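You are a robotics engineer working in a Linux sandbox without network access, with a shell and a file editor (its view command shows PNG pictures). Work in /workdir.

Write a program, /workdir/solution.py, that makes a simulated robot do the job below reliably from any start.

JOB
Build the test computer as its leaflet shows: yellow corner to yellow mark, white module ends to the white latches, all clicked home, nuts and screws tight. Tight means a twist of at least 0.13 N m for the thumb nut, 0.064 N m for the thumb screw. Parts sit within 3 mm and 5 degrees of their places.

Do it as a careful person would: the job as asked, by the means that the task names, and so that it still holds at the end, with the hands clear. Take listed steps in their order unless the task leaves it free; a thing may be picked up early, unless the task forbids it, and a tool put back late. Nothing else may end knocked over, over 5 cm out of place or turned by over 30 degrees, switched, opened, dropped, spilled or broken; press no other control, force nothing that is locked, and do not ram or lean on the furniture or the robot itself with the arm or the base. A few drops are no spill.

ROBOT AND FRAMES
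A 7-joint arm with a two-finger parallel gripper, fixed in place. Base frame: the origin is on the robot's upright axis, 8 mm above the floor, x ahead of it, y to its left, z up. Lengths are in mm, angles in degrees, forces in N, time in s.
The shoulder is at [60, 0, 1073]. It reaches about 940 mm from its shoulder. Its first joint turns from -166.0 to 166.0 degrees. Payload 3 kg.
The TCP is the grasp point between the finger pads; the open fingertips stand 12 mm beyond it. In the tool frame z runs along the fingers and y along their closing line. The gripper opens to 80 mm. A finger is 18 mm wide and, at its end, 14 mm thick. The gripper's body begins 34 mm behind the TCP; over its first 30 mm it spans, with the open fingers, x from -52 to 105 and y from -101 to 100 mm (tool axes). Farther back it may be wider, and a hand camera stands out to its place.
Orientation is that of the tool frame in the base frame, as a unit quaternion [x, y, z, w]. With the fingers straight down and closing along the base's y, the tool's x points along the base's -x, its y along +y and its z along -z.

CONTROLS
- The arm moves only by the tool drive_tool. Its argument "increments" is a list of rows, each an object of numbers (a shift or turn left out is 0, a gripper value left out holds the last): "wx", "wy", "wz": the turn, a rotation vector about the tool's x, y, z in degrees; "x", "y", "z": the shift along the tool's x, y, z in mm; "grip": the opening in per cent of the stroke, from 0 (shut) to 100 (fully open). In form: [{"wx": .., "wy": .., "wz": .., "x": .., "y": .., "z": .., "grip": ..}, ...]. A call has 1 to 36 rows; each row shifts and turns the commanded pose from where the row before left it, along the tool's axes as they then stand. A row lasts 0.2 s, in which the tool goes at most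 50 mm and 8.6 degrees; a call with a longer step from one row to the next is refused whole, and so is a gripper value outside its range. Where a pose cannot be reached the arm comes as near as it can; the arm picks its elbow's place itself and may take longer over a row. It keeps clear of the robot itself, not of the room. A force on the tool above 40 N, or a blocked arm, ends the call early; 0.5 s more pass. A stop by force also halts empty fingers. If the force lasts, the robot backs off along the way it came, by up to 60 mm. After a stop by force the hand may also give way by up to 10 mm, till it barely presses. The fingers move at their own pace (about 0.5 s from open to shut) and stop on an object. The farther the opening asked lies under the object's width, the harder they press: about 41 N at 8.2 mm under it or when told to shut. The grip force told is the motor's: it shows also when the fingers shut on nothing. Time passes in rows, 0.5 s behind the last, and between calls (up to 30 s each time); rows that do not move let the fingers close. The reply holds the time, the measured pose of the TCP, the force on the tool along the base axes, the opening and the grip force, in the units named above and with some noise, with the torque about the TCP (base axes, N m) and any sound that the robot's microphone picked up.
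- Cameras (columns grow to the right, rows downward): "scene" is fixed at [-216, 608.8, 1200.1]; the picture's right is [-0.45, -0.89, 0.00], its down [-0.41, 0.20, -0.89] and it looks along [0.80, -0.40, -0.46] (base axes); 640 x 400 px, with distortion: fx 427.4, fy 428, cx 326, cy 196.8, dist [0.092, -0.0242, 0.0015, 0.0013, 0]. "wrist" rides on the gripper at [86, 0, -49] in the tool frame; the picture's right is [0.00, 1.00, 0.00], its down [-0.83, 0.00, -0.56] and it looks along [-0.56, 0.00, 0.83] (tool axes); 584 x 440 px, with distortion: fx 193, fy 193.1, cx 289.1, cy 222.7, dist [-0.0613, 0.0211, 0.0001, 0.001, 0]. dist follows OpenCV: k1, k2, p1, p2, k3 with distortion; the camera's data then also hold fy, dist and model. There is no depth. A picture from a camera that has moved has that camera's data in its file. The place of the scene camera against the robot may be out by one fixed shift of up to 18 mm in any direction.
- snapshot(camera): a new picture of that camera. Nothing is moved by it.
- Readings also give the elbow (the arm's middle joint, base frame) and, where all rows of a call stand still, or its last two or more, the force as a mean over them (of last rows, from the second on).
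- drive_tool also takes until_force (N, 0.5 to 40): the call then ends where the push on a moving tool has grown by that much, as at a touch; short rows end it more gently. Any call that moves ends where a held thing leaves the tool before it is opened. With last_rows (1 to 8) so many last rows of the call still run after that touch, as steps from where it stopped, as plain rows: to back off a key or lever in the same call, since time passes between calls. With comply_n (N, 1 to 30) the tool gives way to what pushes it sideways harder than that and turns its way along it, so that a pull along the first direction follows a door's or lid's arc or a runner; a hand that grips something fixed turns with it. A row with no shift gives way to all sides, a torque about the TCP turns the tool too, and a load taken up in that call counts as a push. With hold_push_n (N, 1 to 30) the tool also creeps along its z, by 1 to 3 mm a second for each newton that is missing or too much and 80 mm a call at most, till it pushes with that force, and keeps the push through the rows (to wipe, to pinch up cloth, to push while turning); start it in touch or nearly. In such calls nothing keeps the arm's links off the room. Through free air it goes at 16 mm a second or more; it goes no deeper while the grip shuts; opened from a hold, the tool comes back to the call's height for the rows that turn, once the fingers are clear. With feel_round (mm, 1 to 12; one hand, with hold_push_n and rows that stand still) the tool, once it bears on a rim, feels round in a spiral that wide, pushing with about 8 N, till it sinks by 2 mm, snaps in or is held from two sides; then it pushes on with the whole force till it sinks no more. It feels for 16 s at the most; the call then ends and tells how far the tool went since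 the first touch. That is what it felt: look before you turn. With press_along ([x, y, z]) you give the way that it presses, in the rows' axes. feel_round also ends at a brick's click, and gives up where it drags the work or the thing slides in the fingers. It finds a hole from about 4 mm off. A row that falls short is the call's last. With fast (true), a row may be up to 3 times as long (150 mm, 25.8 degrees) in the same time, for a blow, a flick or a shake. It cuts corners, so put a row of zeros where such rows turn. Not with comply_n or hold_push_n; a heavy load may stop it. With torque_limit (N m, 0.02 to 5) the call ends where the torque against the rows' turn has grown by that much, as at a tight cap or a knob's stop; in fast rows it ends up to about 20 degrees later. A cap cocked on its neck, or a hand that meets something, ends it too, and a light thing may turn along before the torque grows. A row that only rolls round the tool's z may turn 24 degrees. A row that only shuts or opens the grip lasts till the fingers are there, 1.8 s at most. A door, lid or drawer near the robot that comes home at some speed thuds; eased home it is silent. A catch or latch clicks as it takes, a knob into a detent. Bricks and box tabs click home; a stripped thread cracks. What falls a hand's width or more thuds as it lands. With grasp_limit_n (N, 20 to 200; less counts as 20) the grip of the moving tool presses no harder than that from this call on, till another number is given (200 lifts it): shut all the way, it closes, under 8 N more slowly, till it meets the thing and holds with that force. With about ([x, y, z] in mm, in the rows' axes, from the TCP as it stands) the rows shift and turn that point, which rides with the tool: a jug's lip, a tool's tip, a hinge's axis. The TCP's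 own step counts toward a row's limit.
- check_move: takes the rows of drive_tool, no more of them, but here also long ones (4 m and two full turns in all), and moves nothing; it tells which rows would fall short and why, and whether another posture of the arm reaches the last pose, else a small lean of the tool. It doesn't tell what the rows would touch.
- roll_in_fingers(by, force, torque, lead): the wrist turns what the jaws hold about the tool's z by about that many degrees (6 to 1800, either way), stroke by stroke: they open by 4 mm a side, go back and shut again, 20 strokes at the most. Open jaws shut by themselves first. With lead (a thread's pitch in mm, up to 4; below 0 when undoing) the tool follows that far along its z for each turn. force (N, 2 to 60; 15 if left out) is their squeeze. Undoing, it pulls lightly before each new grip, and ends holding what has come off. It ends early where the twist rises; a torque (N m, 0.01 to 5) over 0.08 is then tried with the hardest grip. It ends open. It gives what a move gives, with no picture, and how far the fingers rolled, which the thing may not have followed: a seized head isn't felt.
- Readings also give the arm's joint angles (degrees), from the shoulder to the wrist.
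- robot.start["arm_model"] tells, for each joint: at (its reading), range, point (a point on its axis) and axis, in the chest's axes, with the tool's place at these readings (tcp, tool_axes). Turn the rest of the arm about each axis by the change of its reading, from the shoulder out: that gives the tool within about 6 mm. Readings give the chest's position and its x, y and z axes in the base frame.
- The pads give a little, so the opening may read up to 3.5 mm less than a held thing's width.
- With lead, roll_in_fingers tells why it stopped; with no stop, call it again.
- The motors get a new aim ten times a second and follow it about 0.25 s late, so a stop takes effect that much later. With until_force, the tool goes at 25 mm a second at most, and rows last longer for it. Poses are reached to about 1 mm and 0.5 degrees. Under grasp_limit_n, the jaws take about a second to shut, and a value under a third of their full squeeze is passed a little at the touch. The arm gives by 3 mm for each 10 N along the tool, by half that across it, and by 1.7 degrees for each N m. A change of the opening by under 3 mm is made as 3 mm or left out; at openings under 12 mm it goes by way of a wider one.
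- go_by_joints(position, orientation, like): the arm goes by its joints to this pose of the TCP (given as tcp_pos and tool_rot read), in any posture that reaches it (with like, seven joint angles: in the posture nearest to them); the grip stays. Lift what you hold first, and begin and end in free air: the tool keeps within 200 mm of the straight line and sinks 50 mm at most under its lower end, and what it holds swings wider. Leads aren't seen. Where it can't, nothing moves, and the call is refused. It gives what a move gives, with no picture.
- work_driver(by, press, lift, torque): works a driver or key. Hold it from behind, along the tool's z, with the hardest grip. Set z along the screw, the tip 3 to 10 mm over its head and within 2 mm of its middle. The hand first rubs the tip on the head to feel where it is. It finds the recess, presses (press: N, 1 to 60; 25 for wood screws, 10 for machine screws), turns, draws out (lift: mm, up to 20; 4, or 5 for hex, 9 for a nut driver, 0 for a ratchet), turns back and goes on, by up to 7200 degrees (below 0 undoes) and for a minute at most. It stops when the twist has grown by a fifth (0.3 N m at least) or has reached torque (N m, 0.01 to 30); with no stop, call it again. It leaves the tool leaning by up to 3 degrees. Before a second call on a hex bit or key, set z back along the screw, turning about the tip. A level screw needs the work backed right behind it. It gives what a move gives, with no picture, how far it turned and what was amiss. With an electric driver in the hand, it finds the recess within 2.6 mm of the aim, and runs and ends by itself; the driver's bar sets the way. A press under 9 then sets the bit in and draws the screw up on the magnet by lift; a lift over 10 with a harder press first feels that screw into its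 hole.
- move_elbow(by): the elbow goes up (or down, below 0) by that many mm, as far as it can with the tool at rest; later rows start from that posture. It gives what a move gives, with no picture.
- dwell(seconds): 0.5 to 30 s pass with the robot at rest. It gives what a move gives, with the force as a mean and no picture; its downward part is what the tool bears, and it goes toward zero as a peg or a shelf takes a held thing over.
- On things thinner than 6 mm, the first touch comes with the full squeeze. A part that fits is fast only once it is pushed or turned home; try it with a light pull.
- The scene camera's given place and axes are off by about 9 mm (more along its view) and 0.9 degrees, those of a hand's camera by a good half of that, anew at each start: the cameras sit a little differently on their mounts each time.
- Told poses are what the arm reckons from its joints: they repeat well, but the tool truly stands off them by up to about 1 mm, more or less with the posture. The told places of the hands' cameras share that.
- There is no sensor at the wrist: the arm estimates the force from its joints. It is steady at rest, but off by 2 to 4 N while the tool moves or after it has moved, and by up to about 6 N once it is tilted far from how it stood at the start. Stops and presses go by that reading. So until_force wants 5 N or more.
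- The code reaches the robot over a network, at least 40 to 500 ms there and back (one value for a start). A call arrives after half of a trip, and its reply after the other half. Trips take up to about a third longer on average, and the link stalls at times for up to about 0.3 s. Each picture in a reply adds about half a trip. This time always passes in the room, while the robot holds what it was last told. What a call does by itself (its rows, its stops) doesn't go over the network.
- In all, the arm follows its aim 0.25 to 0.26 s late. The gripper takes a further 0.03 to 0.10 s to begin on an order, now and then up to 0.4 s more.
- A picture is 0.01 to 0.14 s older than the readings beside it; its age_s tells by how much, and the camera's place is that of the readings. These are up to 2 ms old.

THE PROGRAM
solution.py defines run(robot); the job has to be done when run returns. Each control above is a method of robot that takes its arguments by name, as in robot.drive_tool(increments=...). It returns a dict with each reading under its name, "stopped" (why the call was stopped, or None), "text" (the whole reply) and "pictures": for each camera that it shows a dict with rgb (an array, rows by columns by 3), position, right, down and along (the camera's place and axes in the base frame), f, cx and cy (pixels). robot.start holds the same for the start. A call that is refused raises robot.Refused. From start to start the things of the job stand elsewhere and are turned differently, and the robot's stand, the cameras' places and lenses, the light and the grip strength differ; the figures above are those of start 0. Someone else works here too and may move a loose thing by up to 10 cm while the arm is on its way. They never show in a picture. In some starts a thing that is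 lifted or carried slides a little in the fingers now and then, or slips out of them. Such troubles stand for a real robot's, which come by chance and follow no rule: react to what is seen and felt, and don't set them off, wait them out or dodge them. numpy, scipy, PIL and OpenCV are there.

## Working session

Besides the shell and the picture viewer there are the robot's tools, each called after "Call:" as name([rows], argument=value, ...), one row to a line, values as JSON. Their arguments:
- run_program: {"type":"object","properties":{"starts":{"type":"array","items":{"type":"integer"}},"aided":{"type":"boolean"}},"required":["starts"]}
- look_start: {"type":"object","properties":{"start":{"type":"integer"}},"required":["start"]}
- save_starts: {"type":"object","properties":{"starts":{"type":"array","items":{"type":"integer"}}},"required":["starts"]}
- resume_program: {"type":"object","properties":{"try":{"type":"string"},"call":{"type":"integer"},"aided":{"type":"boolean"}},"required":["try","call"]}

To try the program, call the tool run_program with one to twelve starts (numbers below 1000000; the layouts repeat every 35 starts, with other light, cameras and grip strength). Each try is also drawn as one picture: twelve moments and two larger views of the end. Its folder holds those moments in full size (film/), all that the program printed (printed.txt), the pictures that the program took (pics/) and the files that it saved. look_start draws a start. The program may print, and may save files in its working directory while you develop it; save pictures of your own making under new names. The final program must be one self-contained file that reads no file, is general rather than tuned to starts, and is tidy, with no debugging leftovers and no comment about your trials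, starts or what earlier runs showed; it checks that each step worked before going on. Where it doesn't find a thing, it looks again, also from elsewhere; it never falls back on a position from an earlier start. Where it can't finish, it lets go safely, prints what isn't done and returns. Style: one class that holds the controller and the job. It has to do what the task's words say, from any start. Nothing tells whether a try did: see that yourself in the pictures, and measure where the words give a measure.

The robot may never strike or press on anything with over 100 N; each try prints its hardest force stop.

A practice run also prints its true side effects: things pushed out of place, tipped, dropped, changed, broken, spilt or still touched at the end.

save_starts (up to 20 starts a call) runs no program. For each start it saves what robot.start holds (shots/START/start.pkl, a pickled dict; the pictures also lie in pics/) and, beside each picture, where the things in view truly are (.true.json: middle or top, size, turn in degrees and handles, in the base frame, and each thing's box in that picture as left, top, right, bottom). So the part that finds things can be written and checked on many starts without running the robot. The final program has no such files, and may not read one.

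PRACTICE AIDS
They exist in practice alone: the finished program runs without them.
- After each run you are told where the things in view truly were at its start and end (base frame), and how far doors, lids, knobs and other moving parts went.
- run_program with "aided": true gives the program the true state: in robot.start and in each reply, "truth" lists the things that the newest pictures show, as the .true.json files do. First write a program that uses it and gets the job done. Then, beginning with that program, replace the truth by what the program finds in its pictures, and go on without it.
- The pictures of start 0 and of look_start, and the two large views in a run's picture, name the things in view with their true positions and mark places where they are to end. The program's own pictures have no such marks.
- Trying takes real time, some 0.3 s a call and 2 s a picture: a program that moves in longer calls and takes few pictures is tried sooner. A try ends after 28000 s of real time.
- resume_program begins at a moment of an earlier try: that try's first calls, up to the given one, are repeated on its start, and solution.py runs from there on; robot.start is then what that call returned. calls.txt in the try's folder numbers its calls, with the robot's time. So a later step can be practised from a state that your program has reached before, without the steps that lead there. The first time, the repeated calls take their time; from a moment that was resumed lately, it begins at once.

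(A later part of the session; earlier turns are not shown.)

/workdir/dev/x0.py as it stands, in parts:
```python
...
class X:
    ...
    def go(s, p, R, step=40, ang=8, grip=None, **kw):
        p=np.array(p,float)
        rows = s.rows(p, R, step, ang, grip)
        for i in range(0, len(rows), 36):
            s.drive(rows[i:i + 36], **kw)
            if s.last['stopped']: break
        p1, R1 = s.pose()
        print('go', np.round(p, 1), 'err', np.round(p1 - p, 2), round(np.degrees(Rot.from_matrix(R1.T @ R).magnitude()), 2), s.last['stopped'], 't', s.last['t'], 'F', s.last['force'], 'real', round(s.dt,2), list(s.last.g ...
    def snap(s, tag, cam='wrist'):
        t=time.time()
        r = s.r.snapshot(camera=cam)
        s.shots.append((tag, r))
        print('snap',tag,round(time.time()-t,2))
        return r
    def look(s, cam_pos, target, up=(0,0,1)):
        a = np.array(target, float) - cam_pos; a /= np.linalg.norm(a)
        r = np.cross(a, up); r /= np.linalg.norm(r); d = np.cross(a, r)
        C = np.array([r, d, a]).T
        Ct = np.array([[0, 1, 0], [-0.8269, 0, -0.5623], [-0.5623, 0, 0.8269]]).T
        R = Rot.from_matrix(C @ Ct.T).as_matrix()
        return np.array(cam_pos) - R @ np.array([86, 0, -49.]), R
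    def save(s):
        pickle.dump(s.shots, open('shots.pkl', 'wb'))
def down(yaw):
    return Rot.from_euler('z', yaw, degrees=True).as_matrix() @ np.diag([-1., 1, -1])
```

```bash
cd /workdir; ls -R runs/004_start2 | head -70; head -c 600 runs/004_start2/printed.txt; cat runs/004_start2/calls.txt | cut -c1-200 | head -5; python3 -c "
import pickle,cv2,numpy as np
S=pickle.load(open('runs/004_start2/shots.pkl','rb'))
ims=[r['pictures']['wrist']['rgb'][:,:,::-1] for t,r in S if 'wrist' in r['pictures']]
cv2.imwrite('v/a.png',np.vstack([np.hstack(ims[1:4]),np.hstack(ims[4:7])]))
print([t for t in S[4][1]['truth'] if 'leaf' in t['name']])
print({k:v for k,v in S[4][1]['pictures']['wrist'].items() if k!='rgb'})
"
```

```text
runs/004_start2:
calls.txt
film
film.png
pics
printed.txt
shots.pkl
solution.py

runs/004_start2/film:
00_0s.png
01_0s.png
02_7s.png
03_7s.png
04_7s.png
05_13s.png
06_13s.png
07_14s.png
08_14s.png
09_14s.png
10_14s.png
11_14s.png

runs/004_start2/pics:
000_scene.json
000_scene.png
000_wrist.json
000_wrist.png
002_wrist.json
002_wrist.png
004_wrist.json
004_wrist.png
006_wrist.json
006_wrist.png
009_wrist.json
009_wrist.png
011_wrist.json
011_wrist.png
013_wrist.json
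013_wrist.png
016_wrist.json
016_wrist.png
017_scene.json
017_scene.png
/workdir/runs/004_start2 ['.link', 'solution.py', 'printed.txt', 'pics'] 2 3.13.15 (main, Aug  5 2026, 12:25:43) [GCC 15.3.0]
[{'name': 'processor', 'centre': [521.0, 28.0, 762.0], 'size': [38.0, 38.0, 4.0], 'yaw': -47.0, 'tilt': 0, 'foot_top_z': [760.0, 764.0]}, {'name': 'heat sink', 'centre': [774.0, 48.0, 767.0], 'size': [80.0, 124.0, 41.0], 'yaw': -47.0, 'tilt': 0, 'foot_top_z': [747.0, 788.0]}, {'name': 'thumb nut', 'centre': [813.0, 173.0, 756.0], 'size': [18.0, 18.0, 30.0], 'yaw': 74.0, 'tilt': 90, 'foot_top_z': [747.0, 765.0]}, {'name': 'cooler fan', 'centre': [681.0, -71.0, 755.0], 's1 1.8 s drive_tool
2 1.9 s snapshot
3 3.4 s drive_tool
4 3.5 s snapshot
5 4.8 s drive_tool
[{'name': 'leaflet', 'centre': [715.0, 517.0, 880.0], 'size': [420.0, 193.0, 265.0], 'yaw': -47.0, 'tilt': 0, 'foot_top_z': [747.0, 1012.0]}]
{'position': array([ 504.3,  323.7, 1007.7]), 'right': array([-0.6859,  0.7276, -0.0056]), 'down': array([0.3208, 0.3093, 0.8953]), 'along': array([ 0.6532,  0.6122, -0.4455]), 'f': 193.0, 'cx': 289.1, 'cy': 222.7, 'fy': 193.1, 'dist': array([-0.0613,  0.0211,  0.0001,  0.001 ,  0.    ]), 'model': 'radial', 'age_s': 0.028}
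```

View /workdir/v/a.png

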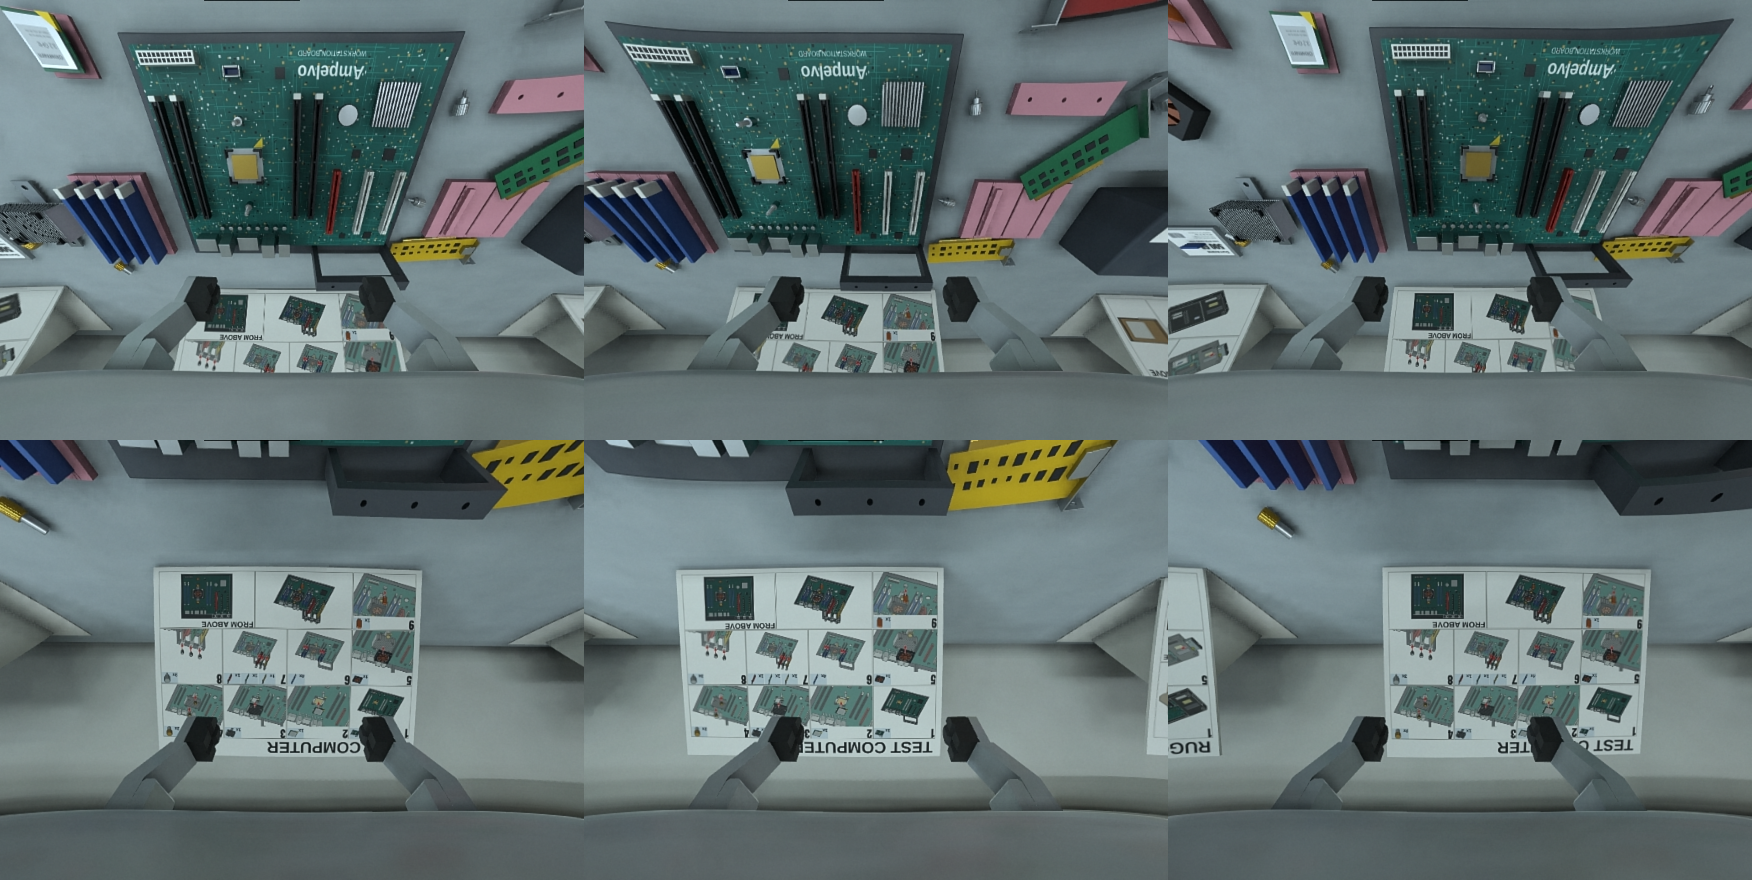

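View /workdir/runs/004_start2/film.png

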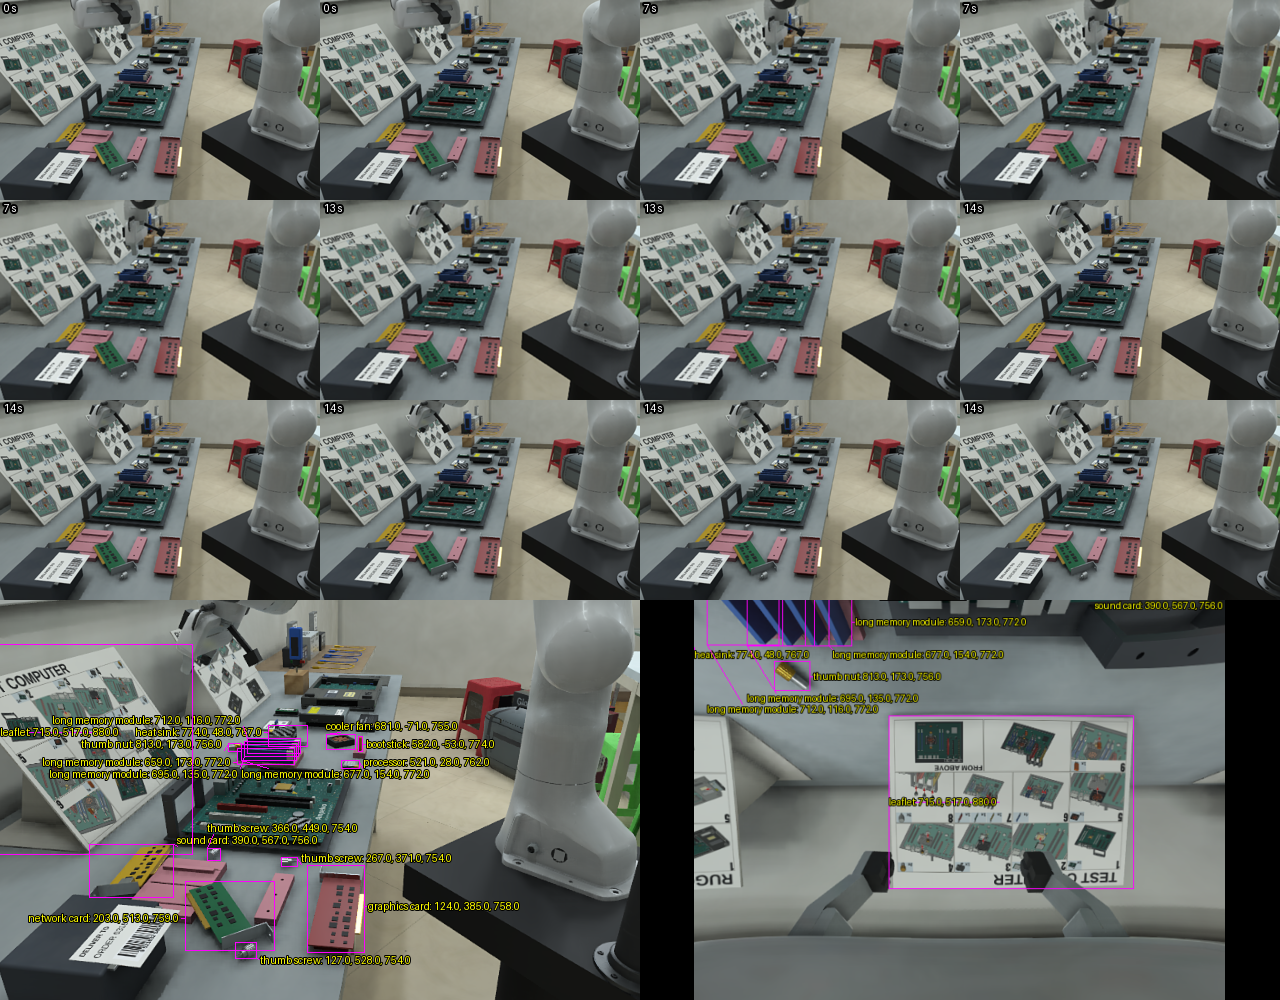

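```bash
cd /workdir; cat dev/x0.py > solution.py; cat >> solution.py <<'EOF'
def run(robot):
    x = X(robot)
    B = Rot.from_euler('z', -47, degrees=True).as_matrix(); o = np.array([461, 284, 747.])
    W = lambda *v: o + B @ np.array(v, float)
    x.go(W(0,-20,280), down(43))
    for j,(h,e) in enumerate([(0.75,0),(0.47,12),(0.17,38)]):
        for i,a in enumerate([-110,0,110] if j%2==0 else [110,0,-110]):
            t=np.array([a,248+134*h,265*h]); el=np.radians(27+e)
            c=t+np.array([0,-np.cos(el),np.sin(el)])*(132 if j<2 else 165)
            if j==2: c=t+np.array([0,-120,100]); t=c+np.array([0,100,-60])
            p,R = x.look(W(*c), W(*t), up=(0,0,-1))
            x.go(p,R,step=25); x.snap('leaf%d_%d'%(j,a))
    x.go(W(0,-20,280), down(43))
    for k,(yaw,px,py,pz) in enumerate([(0,0,0,200),(60,0,0,200),(120,0,0,200),(180,0,-20,200),(120,0,0,140),(-60,0,0,200),(-110,0,0,180),(0,0,0,140)]):
        if k==5: x.go(W(px,py,pz), down(43))
        x.go(W(px,py,pz), down(43+yaw)); x.snap('cal%d'%k)
    for k,(px,py) in enumerate([(-100,-70),(0,-70),(100,-70),(100,30),(40,20),(-30,30),(-100,30)]):
        p,R=x.look(W(px,py,150 if px>30 or py<0 else 200),W(px,py+15,0),up=B@np.array([0,-1,0]))
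        x.go(p+[0,0,60],R); x.go(p,R,step=20); x.snap('top%d'%k); x.go(p+[0,0,60],R)
    x.save()
EOF
```

```text
(no output)
```

Call:
run_program(starts=[2], aided=true)

```text
start 2: the program ran to its end; ended at 73 s after 65 calls; force stops 0; side effects: none; picture: runs/005_start2/film.png
truly, at the start (base frame, mm): processor middle [521.0, 28.0, 762.0], turned -47.0 degrees; heat sink middle [774.0, 48.0, 767.0], turned -47.0 degrees; thumb nut middle [813.0, 173.0, 756.0], turned 74.0 degrees; cooler fan middle [681.0, -71.0, 755.0], turned 82.0 degrees; long memory module middle [659.0, 173.0, 772.0], turned -47.0 degrees; long memory module middle [677.0, 154.0, 772.0], turned -47.0 degrees; long memory module middle [695.0, 135.0, 772.0], turned -47.0 degrees; long memory module middle [712.0, 116.0, 772.0], turned -47.0 degrees; graphics card middle [124.0, 385.0, 758.0], turned -75.0 degrees; network card middle [203.0, 513.0, 759.0], turned -138.0 degrees; sound card middle [390.0, 567.0, 756.0], turned -158.0 degrees; thumb screw middle [267.0, 371.0, 754.0], turned -125.0 degrees; thumb screw middle [127.0, 528.0, 754.0], turned 96.0 degrees; thumb screw middle [366.0, 449.0, 754.0], turned -63.0 degrees; boot stick middle [582.0, -53.0, 774.0], turned -47.0 degrees; mainboard test frame middle [461.0, 284.0, 793.0], turned -47.0 degrees
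truly, at the end (base frame, mm): processor middle [521.0, 28.0, 762.0], turned -47.0 degrees; heat sink middle [774.0, 48.0, 767.0], turned -47.0 degrees; thumb nut middle [813.0, 173.0, 756.0], turned 74.0 degrees; cooler fan middle [681.0, -71.0, 755.0], turned 82.0 degrees; long memory module middle [659.0, 173.0, 772.0], turned -47.0 degrees; long memory module middle [677.0, 154.0, 772.0], turned -47.0 degrees; long memory module middle [695.0, 135.0, 772.0], turned -47.0 degrees; long memory module middle [712.0, 116.0, 772.0], turned -47.0 degrees; graphics card middle [124.0, 385.0, 758.0], turned -75.0 degrees; network card middle [203.0, 513.0, 759.0], turned -138.0 degrees; sound card middle [390.0, 567.0, 756.0], turned -158.0 degrees; thumb screw middle [267.0, 371.0, 754.0], turned -125.0 degrees; thumb screw middle [127.0, 528.0, 754.0], turned 96.0 degrees; thumb screw middle [366.0, 449.0, 754.0], turned -63.0 degrees; boot stick middle [582.0, -53.0, 774.0], turned -47.0 degrees; mainboard test frame middle [461.0, 284.0, 793.0], turned -47.0 degrees
.1 0.8] 0.37 None t 38.3 F [-2.1, -1.7, 0.7] real 1.71 []
go [461. 284. 947.] err [ 0.1 -0.3 -0.3] 0.25 None t 40.5 F [0.9, -2.2, 2.9] real 1.22 []
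snap cal5 0.64
go [461. 284. 927.] err [-0.1 -0.2 -0.1] 0.4 None t 42.7 F [-2.7, -0.4, 0.8] real 0.95 []
snap cal6 0.63
go [461. 284. 887.] err [-0.6  0.4  0. ] 0.45 None t 46.3 F [-2.0, -1.2, 1.3] real 1.66 []
snap cal7 0.69
go [379.8 345.  872.9] err [ 0.13 -0.09  1.  ] 0.36 None t 48.0 F [-3.5, -0.3, 1.4] real 0.65 []
go [379.8 345.  812.9] err [ 0.43 -0.09 -1.2 ] 0.14 None t 49.4 F [-0.9, 0.8, 2.1] real 0.64 []
snap top0 0.57
go [379.8 345.  872.9] err [-0.27 -0.49  0.8 ] 0.04 None t 50.6 F [-2.5, 0.7, 2.4] real 0.54 []
go [448.  271.9 872.9] err [ 0.23 -0.35 -0.2 ] 0.43 None t 51.8 F [-1.1, 0.3, 0.3] real 0.62 []
go [448.  271.9 812.9] err [-0.47 -0.05  0.2 ] 0.32 None t 53.0 F [-1.4, 0.0, 1.3] real 0.75 []
snap top1 0.54
go [448.  271.9 872.9] err [-0.37  0.65 -0.1 ] 0.15 None t 54.3 F [-2.1, -0.7, -0.9] real 0.55 []
go [516.2 198.7 872.9] err [ 0.23 -1.02 -0.2 ] 0.4 None t 55.6 F [-1.7, -0.1, 2.4] real 0.62 []
go [516.2 198.7 812.9] err [-0.47  0.68 -0.2 ] 0.39 None t 56.8 F [-3.2, -0.2, 1.6] real 0.6 []
snap top2 0.5
go [516.2 198.7 872.9] err [ 0.43 -0.32  0.6 ] 0.41 None t 58.0 F [-1.3, 0.0, 0.4] real 0.57 []
go [589.3 266.9 872.9] err [ 0.19 -0.32 -0.6 ] 0.31 None t 59.3 F [-1.3, -0.8, 2.4] real 0.67 []
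go [589.3 266.9 812.9] err [-0.01  0.38 -0.4 ] 0.37 None t 60.5 F [-0.9, -1.5, 1.0] real 0.58 []
snap top3 0.54
go [589.3 266.9 872.9] err [-0.41 -1.22 -0.3 ] 0.21 None t 61.8 F [-2.9, -1.0, 1.8] real 0.53 []
go [541.1 304.  872.9] err [ 0.72  0.32 -0.4 ] 0.13 None t 62.8 F [-1.8, -0.7, -0.7] real 0.49 []
go [541.1 304.  812.9] err [-0.58  0.52  1.1 ] 0.15 None t 64.0 F [-0.5, 1.1, 1.8] real 0.81 []
snap top4 0.52
go [541.1 304.  872.9] err [-0.28 -0.28 -0.4 ] 0.14 None t 65.2 F [-0.1, 0.5, 0.9] real 0.55 []
go [499.1 360.6 921.6] err [ 0.59  0.34 -0.33] 0.43 None t 66.5 F [-1.6, -0.7, 1.7] real 0.65 []
go [499.1 360.6 861.6] err [-0.51 -0.16  0.47] 0.08 None t 67.7 F [-0.8, 0.7, 1.6] real 0.6 []
snap top5 0.53
go [499.1 360.6 921.6] err [ 0.19 -0.06 -0.63] 0.19 None t 68.9 F [-1.6, 0.2, -0.6] real 0.56 []
go [451.4 411.8 921.6] err [0.23 0.15 0.77] 0.16 None t 69.9 F [-2.2, 0.2, 0.6] real 0.46 []
go [451.4 411.8 861.6] err [-0.37 -0.05 -0.73] 0.33 None t 71.3 F [-1.2, 0.2, 0.5] real 0.65 []
snap top6 0.5
go [451.4 411.8 921.6] err [-0.27 -0.35  0.47] 0.17 None t 72.5 F [-1.4, -0.7, 1.8] real 0.53 []
```

```bash
cd /workdir; python3 -c "
import pickle,cv2,numpy as np
S=dict(pickle.load(open('runs/005_start2/shots.pkl','rb')))
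g=lambda t:S[t]['pictures']['wrist']['rgb'][:,:,::-1]
rows=[np.hstack([g('leaf%d_%d'%(j,a))[:360][::-1,::-1] for a in (-110,0,110)]) for j in range(3)]
cv2.imwrite('v/a.png',np.vstack(rows))
cv2.imwrite('v/b.png',np.vstack([np.hstack([g('top%d'%k)[:370] for k in r]) for r in [(2,1,0),(3,5,6)]]))
"
```

```text
(no output)
```

View /workdir/v/a.png

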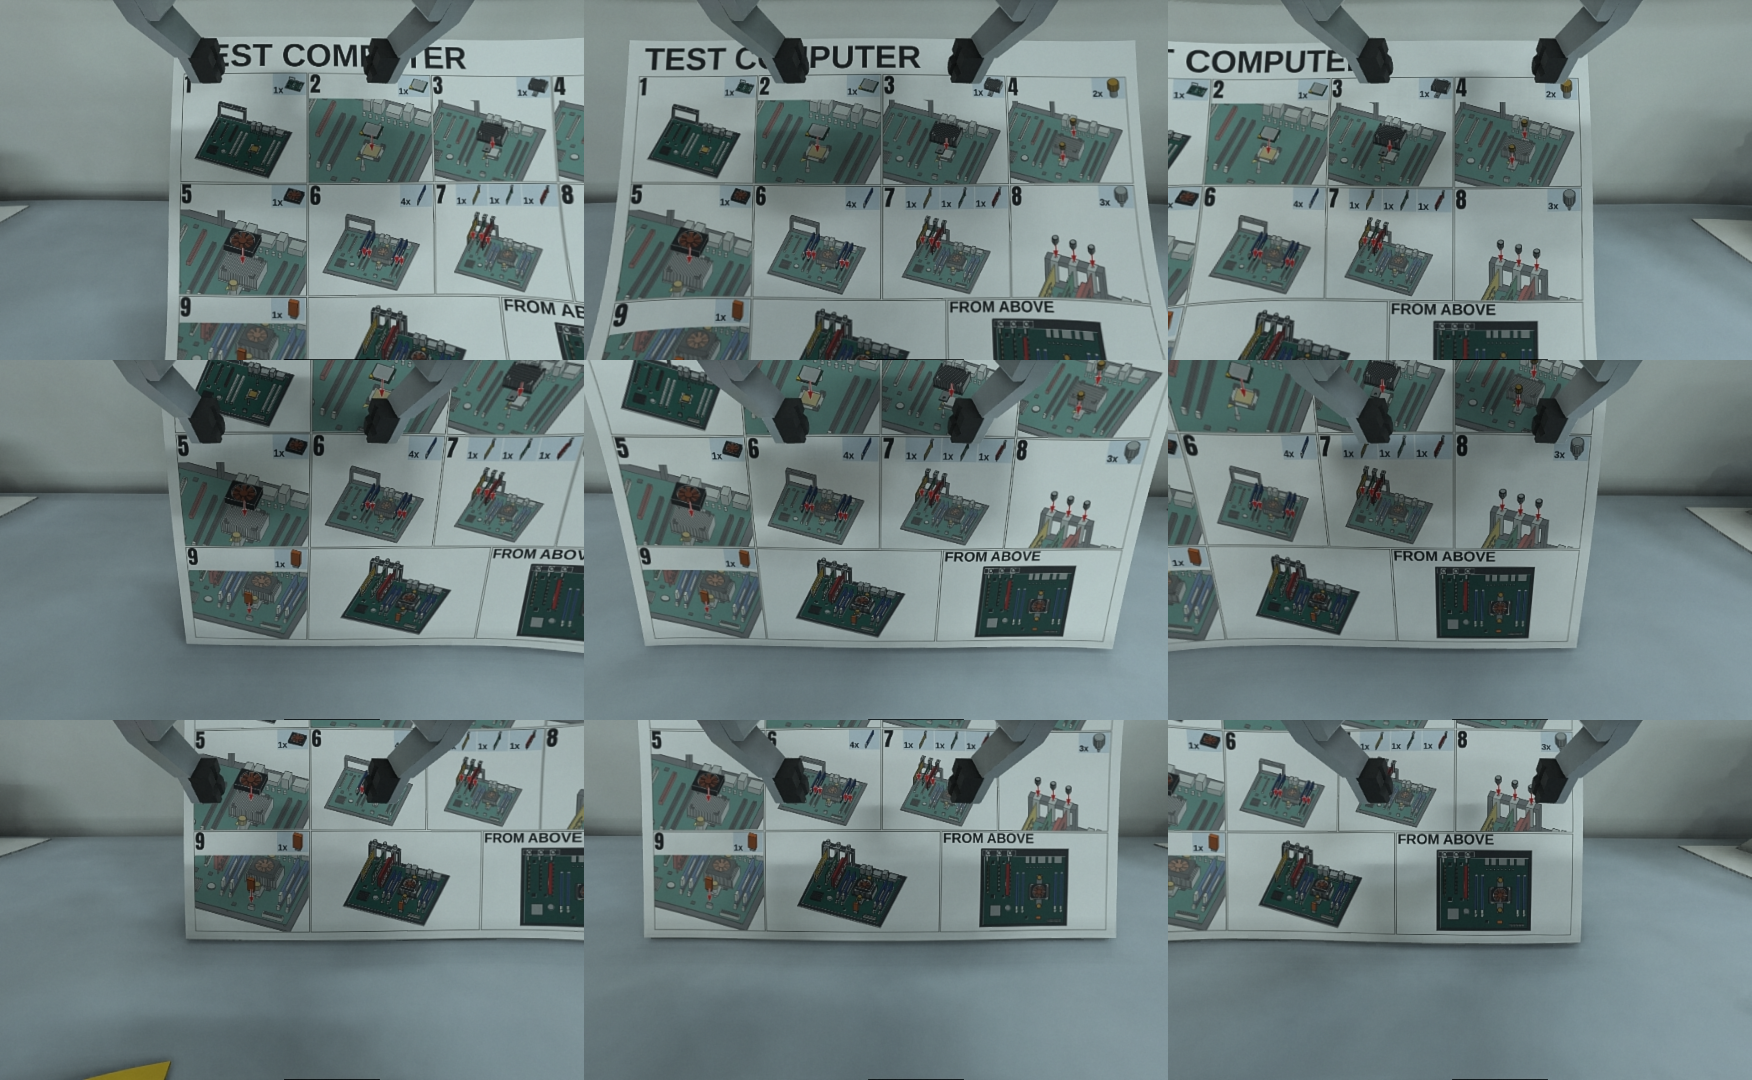

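View /workdir/v/b.png

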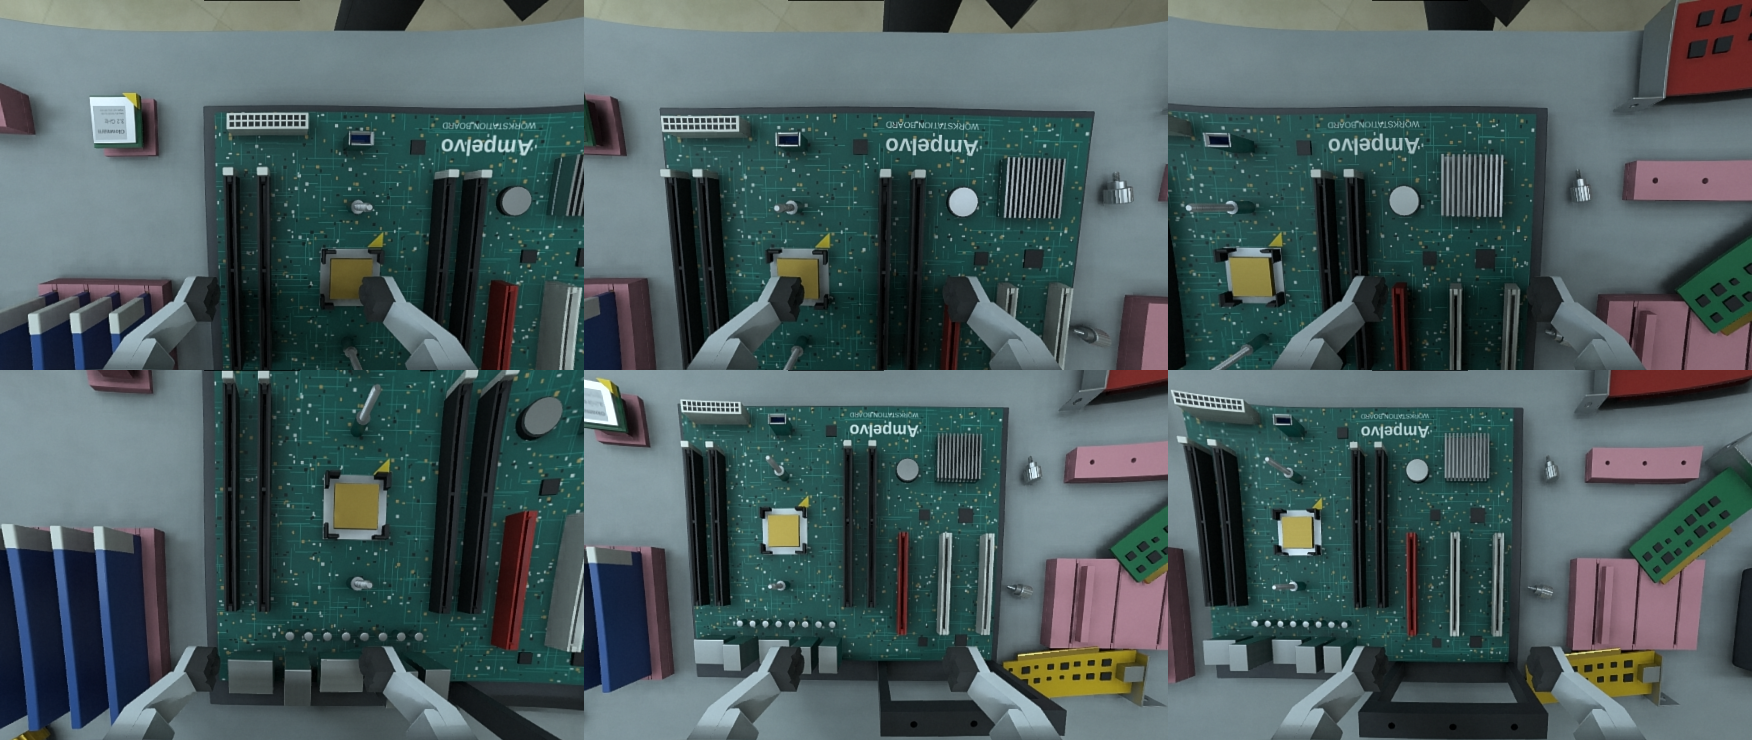

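```bash
cd /workdir
python3 -c "
import pickle,numpy as np
from scipy.spatial.transform import Rotation as Rot
np.set_printoptions(suppress=True,precision=3,linewidth=150)
L=[]
for i in range(38):
    s=pickle.load(open(f'shots/{i}/start.pkl','rb')); p=s['pictures']['wrist']
    R=Rot.from_quat(s['tool_rot']).as_matrix(); C=np.array([p['right'],p['down'],p['along']]).T
    L.append(np.r_[R.T@(p['position']-s['tcp_pos']), (R.T@C).ravel()])
    if i<8: print(L[-1][:3],p['f'],p['fy'],p['cx'],p['cy'],p['dist'],s['joint angles'])
print(np.mean(L,0),np.std(L,0))
"
cat dev/x0.py > solution.py; cat >> solution.py <<'EOF'
def run(robot):
    x = X(robot)
    T=robot.start['truth']
    x.go([260,440,1050], down(85)); r=x.snap('a')
    b=[t for t in r['truth'] if 'main' in t['name']]
    print(b)
    b=b[0] if b else dict(centre=[270,480,790],yaw=-8)
    yb=b['yaw']; B = Rot.from_euler('z', yb, degrees=True).as_matrix(); o = np.array(b['centre'])-[0,0,46]
    W = lambda *v: o + B @ np.array(v, float)
    for k,(yaw,px,py,pz) in enumerate([(0,0,0,200),(60,0,0,200),(120,0,0,160),(60,0,-20,140),(-60,0,0,200),(-110,0,0,180),(0,0,0,140)]):
        x.go(W(px,py,pz), down(90+yb+yaw)); x.snap('cal%d'%k)
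    x.go(W(0,0,200), down(90+yb))
    def survey(tag,c,top,yaws,y0):
        c=np.array([c[0],c[1],top],float)
        for yaw in yaws:
            R=down(y0+yaw)
            x.go(c+[0,0,130],R)
            x.go(np.r_[c[:2],max(top+22,790)]-R[:,0]*8,R,step=20); x.snap('%s_%d_v'%(tag,yaw))
            x.go(c+[0,0,90],R)
            p,R2=x.look(c+[0,0,max(120,920-top)]+R[:,0]*25,c,up=R[:,0])
            x.go(p,R2,step=15,ang=6); x.snap('%s_%d_t'%(tag,yaw))
            x.go(c+[0,0,130],R)
    survey('cpu',[458,265],761,[0,-90],86)
    survey('nut',[510,324],762,[-70],86)
    survey('stick',[570,245],794,[-90,0],94)
    survey('fan',[611,329],760,[0,-90],55)
    survey('sink',[668,411],785,[-90,-45,0],75)
    survey('mod',[513,484],788,[0,-90,70],83)
    survey('screw',[162,312],758,[0,-90],161)
    survey('gfx',[37,589],835,[0,90,-90],77)
    survey('snd',[-49,615],825,[0,90],77)
    x.save()
EOF
```

```text
[ 86.7  -0.3 -49.7] 193.0 193.1 289.1 222.7 [-0.061  0.021  0.     0.001  0.   ] [-13.1, -41.3, -7.4, 153.7, -5.3, 67.5, -16.7]
[ 86.9  -0.3 -49.3] 193.0 193.1 289.1 222.7 [-0.061  0.021  0.     0.001  0.   ] [61.9, -3.6, 1.3, 129.7, 0.1, 53.9, 63.1]
[ 86.8    -0.274 -49.5  ] 193.0 193.1 289.1 222.7 [-0.061  0.021  0.     0.001  0.   ] [48.8, -2.3, 0.6, 127.6, 0.0, 54.6, 49.4]
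[ 86.8  -0.3 -49.6] 193.0 193.1 289.1 222.7 [-0.061  0.021  0.     0.001  0.   ] [46.4, -16.4, 1.3, 131.7, 0.4, 64.7, 47.4]
[ 86.9  -0.4 -49.5] 193.0 193.1 289.1 222.7 [-0.061  0.021  0.     0.001  0.   ] [49.4, -27.8, 45.4, 137.8, 21.7, 64.3, 81.5]
[ 86.9    -0.399 -49.499] 193.0 193.1 289.1 222.7 [-0.061  0.021  0.     0.001  0.   ] [5.7, -10.6, -14.2, 133.2, -3.2, 57.1, -6.5]
[ 86.9  -0.6 -49.8] 193.0 193.1 289.1 222.7 [-0.061  0.021  0.     0.001  0.   ] [32.6, -16.3, 0.0, 143.8, 0.0, 52.5, 32.5]
[ 86.699  -0.2   -49.527] 193.0 193.1 289.1 222.7 [-0.061  0.021  0.     0.001  0.   ] [4.0, -10.2, -11.2, 135.8, -2.4, 54.3, -5.5]
[ 86.81   -0.432 -49.502   0.     -0.827  -0.562   1.      0.     -0.      0.     -0.562   0.827] [0.131 0.143 0.163 0.001 0.001 0.001 0.    0.001 0.001 0.001 0.001 0.001]
```

Call:
run_program(starts=[4], aided=true)

```text
start 4: the program ran to its end; ended at 190 s after 157 calls; force stops 0; side effects: none; picture: runs/006_start4/film.png
truly, at the start (base frame, mm): processor middle [458.0, 265.0, 759.0], turned -4.0 degrees; heat sink middle [668.0, 411.0, 765.0], turned -105.0 degrees; thumb nut middle [510.0, 324.0, 753.0], turned 105.0 degrees; thumb nut middle [687.0, 249.0, 753.0], turned -154.0 degrees; cooler fan middle [611.0, 329.0, 752.0], turned -35.0 degrees; long memory module middle [487.0, 487.0, 769.0], turned -7.0 degrees; long memory module middle [513.0, 484.0, 769.0], turned -7.0 degrees; long memory module middle [539.0, 481.0, 769.0], turned -7.0 degrees; long memory module middle [565.0, 478.0, 769.0], turned -7.0 degrees; graphics card middle [37.0, 589.0, 785.0], turned -13.0 degrees; network card middle [83.0, 561.0, 756.0], turned -13.0 degrees; sound card middle [-49.0, 615.0, 785.0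], turned -13.0 degrees; thumb screw middle [336.0, 662.0, 751.0], turned 105.0 degrees; thumb screw middle [162.0, 312.0, 751.0], turned 71.0 degrees; thumb screw middle [-137.0, 519.0, 751.0], turned 138.0 degrees; boot stick middle [570.0, 245.0, 771.0], turned 4.0 degrees
truly, at the end (base frame, mm): processor middle [458.0, 265.0, 759.0], turned -4.0 degrees; heat sink middle [668.0, 411.0, 765.0], turned -105.0 degrees; thumb nut middle [510.0, 324.0, 753.0], turned 105.0 degrees; thumb nut middle [687.0, 249.0, 753.0], turned -154.0 degrees; cooler fan middle [611.0, 329.0, 752.0], turned -35.0 degrees; long memory module middle [487.0, 487.0, 769.0], turned -7.0 degrees; long memory module middle [513.0, 484.0, 769.0], turned -7.0 degrees; long memory module middle [539.0, 481.0, 769.0], turned -7.0 degrees; long memory module middle [565.0, 478.0, 769.0], turned -7.0 degrees; graphics card middle [37.0, 589.0, 785.0], turned -13.0 degrees; network card middle [83.0, 561.0, 756.0], turned -13.0 degrees; sound card middle [-49.0, 615.0, 785.0], turned -13.0 degrees; thumb screw middle [336.0, 662.0, 751.0], turned 105.0 degrees; thumb screw middle [162.0, 312.0, 751.0], turned 71.0 degrees; thumb screw middle [-137.0, 519.0, 751.0], turned 138.0 degrees; boot stick middle [570.0, 245.0, 771.0], turned 4.0 degrees
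] 0.4 None t 147.7 F [-2.0, -2.5, -0.9] real 1.15 []
go [ 38.8 596.8 857. ] err [-0.6   0.41  0.4 ] 0.27 None t 149.5 F [-2.4, -1.3, 1.9] real 0.92 []
snap gfx_0_v 0.47
go [ 37. 589. 925.] err [ 0.2 -0.7 -0.5] 0.33 None t 150.6 F [-2.0, -0.6, 0.7] real 0.49 []
go [ 45.  623.9 876.9] err [-0.35  0.24  0.43] 0.32 None t 152.0 F [-2.9, -1.9, 1.5] real 0.6 []
snap gfx_0_t 0.49
go [ 37. 589. 965.] err [ 1.2 -0.8 -0.5] 0.39 None t 153.2 F [-0.3, -0.7, 0.8] real 0.54 []
go [ 37. 589. 965.] err [-0.9  0.8 -0.1] 0.36 None t 156.2 F [-2.8, -1.9, 0.0] real 1.19 []
go [ 29.2 590.8 857. ] err [-1.31 -0.2  -0.1 ] 0.33 None t 158.0 F [-1.3, -0.8, 0.0] real 0.9 []
snap gfx_90_v 0.48
go [ 37. 589. 925.] err [ 1.4 -0.7 -0.1] 0.33 None t 159.1 F [-0.8, -0.6, 0.8] real 0.44 []
go [  2.1 597.  876.9] err [-0.14  0.65  0.73] 0.69 None t 160.6 F [0.8, -0.6, 1.8] real 0.63 []
snap gfx_90_t 0.44
go [ 37. 589. 965.] err [ 0.3 -0.2 -0.5] 0.27 None t 161.9 F [-1.0, -1.4, -0.3] real 0.55 []
go [ 37. 589. 965.] err [ 0.  -0.2 -0.6] 0.46 None t 167.0 F [-2.2, 0.3, 0.8] real 2.15 []
go [ 44.8 587.2 857. ] err [ 0.11 -0.3  -0.4 ] 0.51 None t 168.9 F [-1.7, -2.0, 0.5] real 0.98 []
snap gfx_-90_v 0.47
go [ 37. 589. 925.] err [1.  0.3 0.6] 0.15 None t 169.9 F [-1.5, -0.9, 0.9] real 0.45 []
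go [ 71.9 581.  876.9] err [-0.76  0.15  0.13] 0.3 None t 171.4 F [-2.5, -2.0, -0.1] real 0.64 []
snap gfx_-90_t 0.48
go [ 37. 589. 965.] err [0.1 0.2 0. ] 0.35 None t 172.9 F [-0.2, -2.3, 0.3] real 0.59 []
go [-49. 615. 955.] err [-0.3  0.7  0.3] 0.47 None t 175.9 F [-1.6, -2.6, 0.3] real 1.17 []
go [-47.2 622.8 847. ] err [-0.1   0.01 -0.1 ] 0.35 None t 177.6 F [-2.1, -2.6, -0.1] real 0.98 []
snap snd_0_v 0.43
go [-49. 615. 915.] err [ 0.2 -1.3  0.5] 0.37 None t 178.7 F [-1.9, -0.1, 0.2] real 0.45 []
go [-41.  649.9 866.9] err [ 0.65  1.24 -0.17] 0.23 None t 180.2 F [-1.4, -1.9, 1.3] real 0.61 []
snap snd_0_t 0.49
go [-49. 615. 955.] err [-0.7  0.   0.6] 0.5 None t 181.6 F [-1.6, -1.0, -0.2] real 0.58 []
go [-49. 615. 955.] err [ 0.3  0.1 -1.6] 0.76 None t 184.6 F [-2.7, -0.2, 1.1] real 1.09 []
go [-56.8 616.8 847. ] err [-0.11  0.1   0.3 ] 0.71 None t 186.4 F [-0.3, -1.3, 0.3] real 0.69 []
snap snd_90_v 0.67
go [-49. 615. 915.] err [-0.7  0.2  0.8] 0.36 None t 187.6 F [-0.6, -2.2, 0.4] real 0.49 []
go [-83.9 623.  866.9] err [ 1.26 -0.75 -0.47] 0.27 None t 189.2 F [0.1, -0.4, 2.0] real 0.65 []
snap snd_90_t 0.44
go [-49. 615. 955.] err [-1.1  0.2 -0.4] 0.18 None t 190.4 F [-1.2, -0.4, 1.5] real 0.47 []
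```

```bash
cd /workdir; head -3 runs/006_start4/printed.txt; cat > dev/u.py <<'EOF'
import pickle, cv2, numpy as np
np.set_printoptions(suppress=True,precision=3,linewidth=170)
def sheet(ims, cols, path='/workdir/v/a.png', labels=None):
    h=max(i.shape[0] for i in ims); w=max(i.shape[1] for i in ims)
    rows=(len(ims)+cols-1)//cols
    out=np.zeros((rows*h,cols*w,3),np.uint8)
    for k,i in enumerate(ims):
        if i.ndim==2: i=np.dstack([i]*3)
        y,x=k//cols*h,k%cols*w
        out[y:y+i.shape[0],x:x+i.shape[1]]=i
        if labels: cv2.putText(out,str(labels[k]),(x+3,y+13),0,0.45,(255,255,0),1,cv2.LINE_AA)
    cv2.imwrite(path,out[:,:,::-1])
def zoom(im,cx,cy,w,h,s):
    M=np.array([[s,0,-(cx-w/2)*s],[0,s,-(cy-h/2)*s]],float)
    return cv2.warpAffine(im,M,(int(w*s),int(h*s)),flags=cv2.INTER_CUBIC)
EOF
python3 -c "
import sys; sys.path.insert(0,'dev')
from u import *
S=dict(pickle.load(open('runs/006_start4/shots.pkl','rb')))
g=lambda t:S[t]['pictures']['wrist']['rgb']
ks=[k for k in S if k.split('_')[0] in('cpu','nut','stick','screw')]+['fan_0_v']
sheet([zoom(g(k),290,225,110,110,3) for k in ks],5,labels=ks)
ks=[k for k in S if k.split('_')[0] in('fan','sink')][1:]
sheet([zoom(g(k),290,225,230,170,2.3) for k in ks],3,'v/b.png',labels=ks)
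ks=[k for k in S if k.split('_')[0] in('gfx','snd')][:9]+['mod_0_v','mod_-90_v','mod_70_v']
sheet([g(k)[60:370] for k in ks],3,'v/c.png',labels=ks)
"
```

```text
go [ 260.  440. 1050.] err [ 0.4  0.3 -0.4] 0.46 None t 2.8 F [-1.1, -1.5, 0.3] real 1.2 []
snap a 0.55
[]
```

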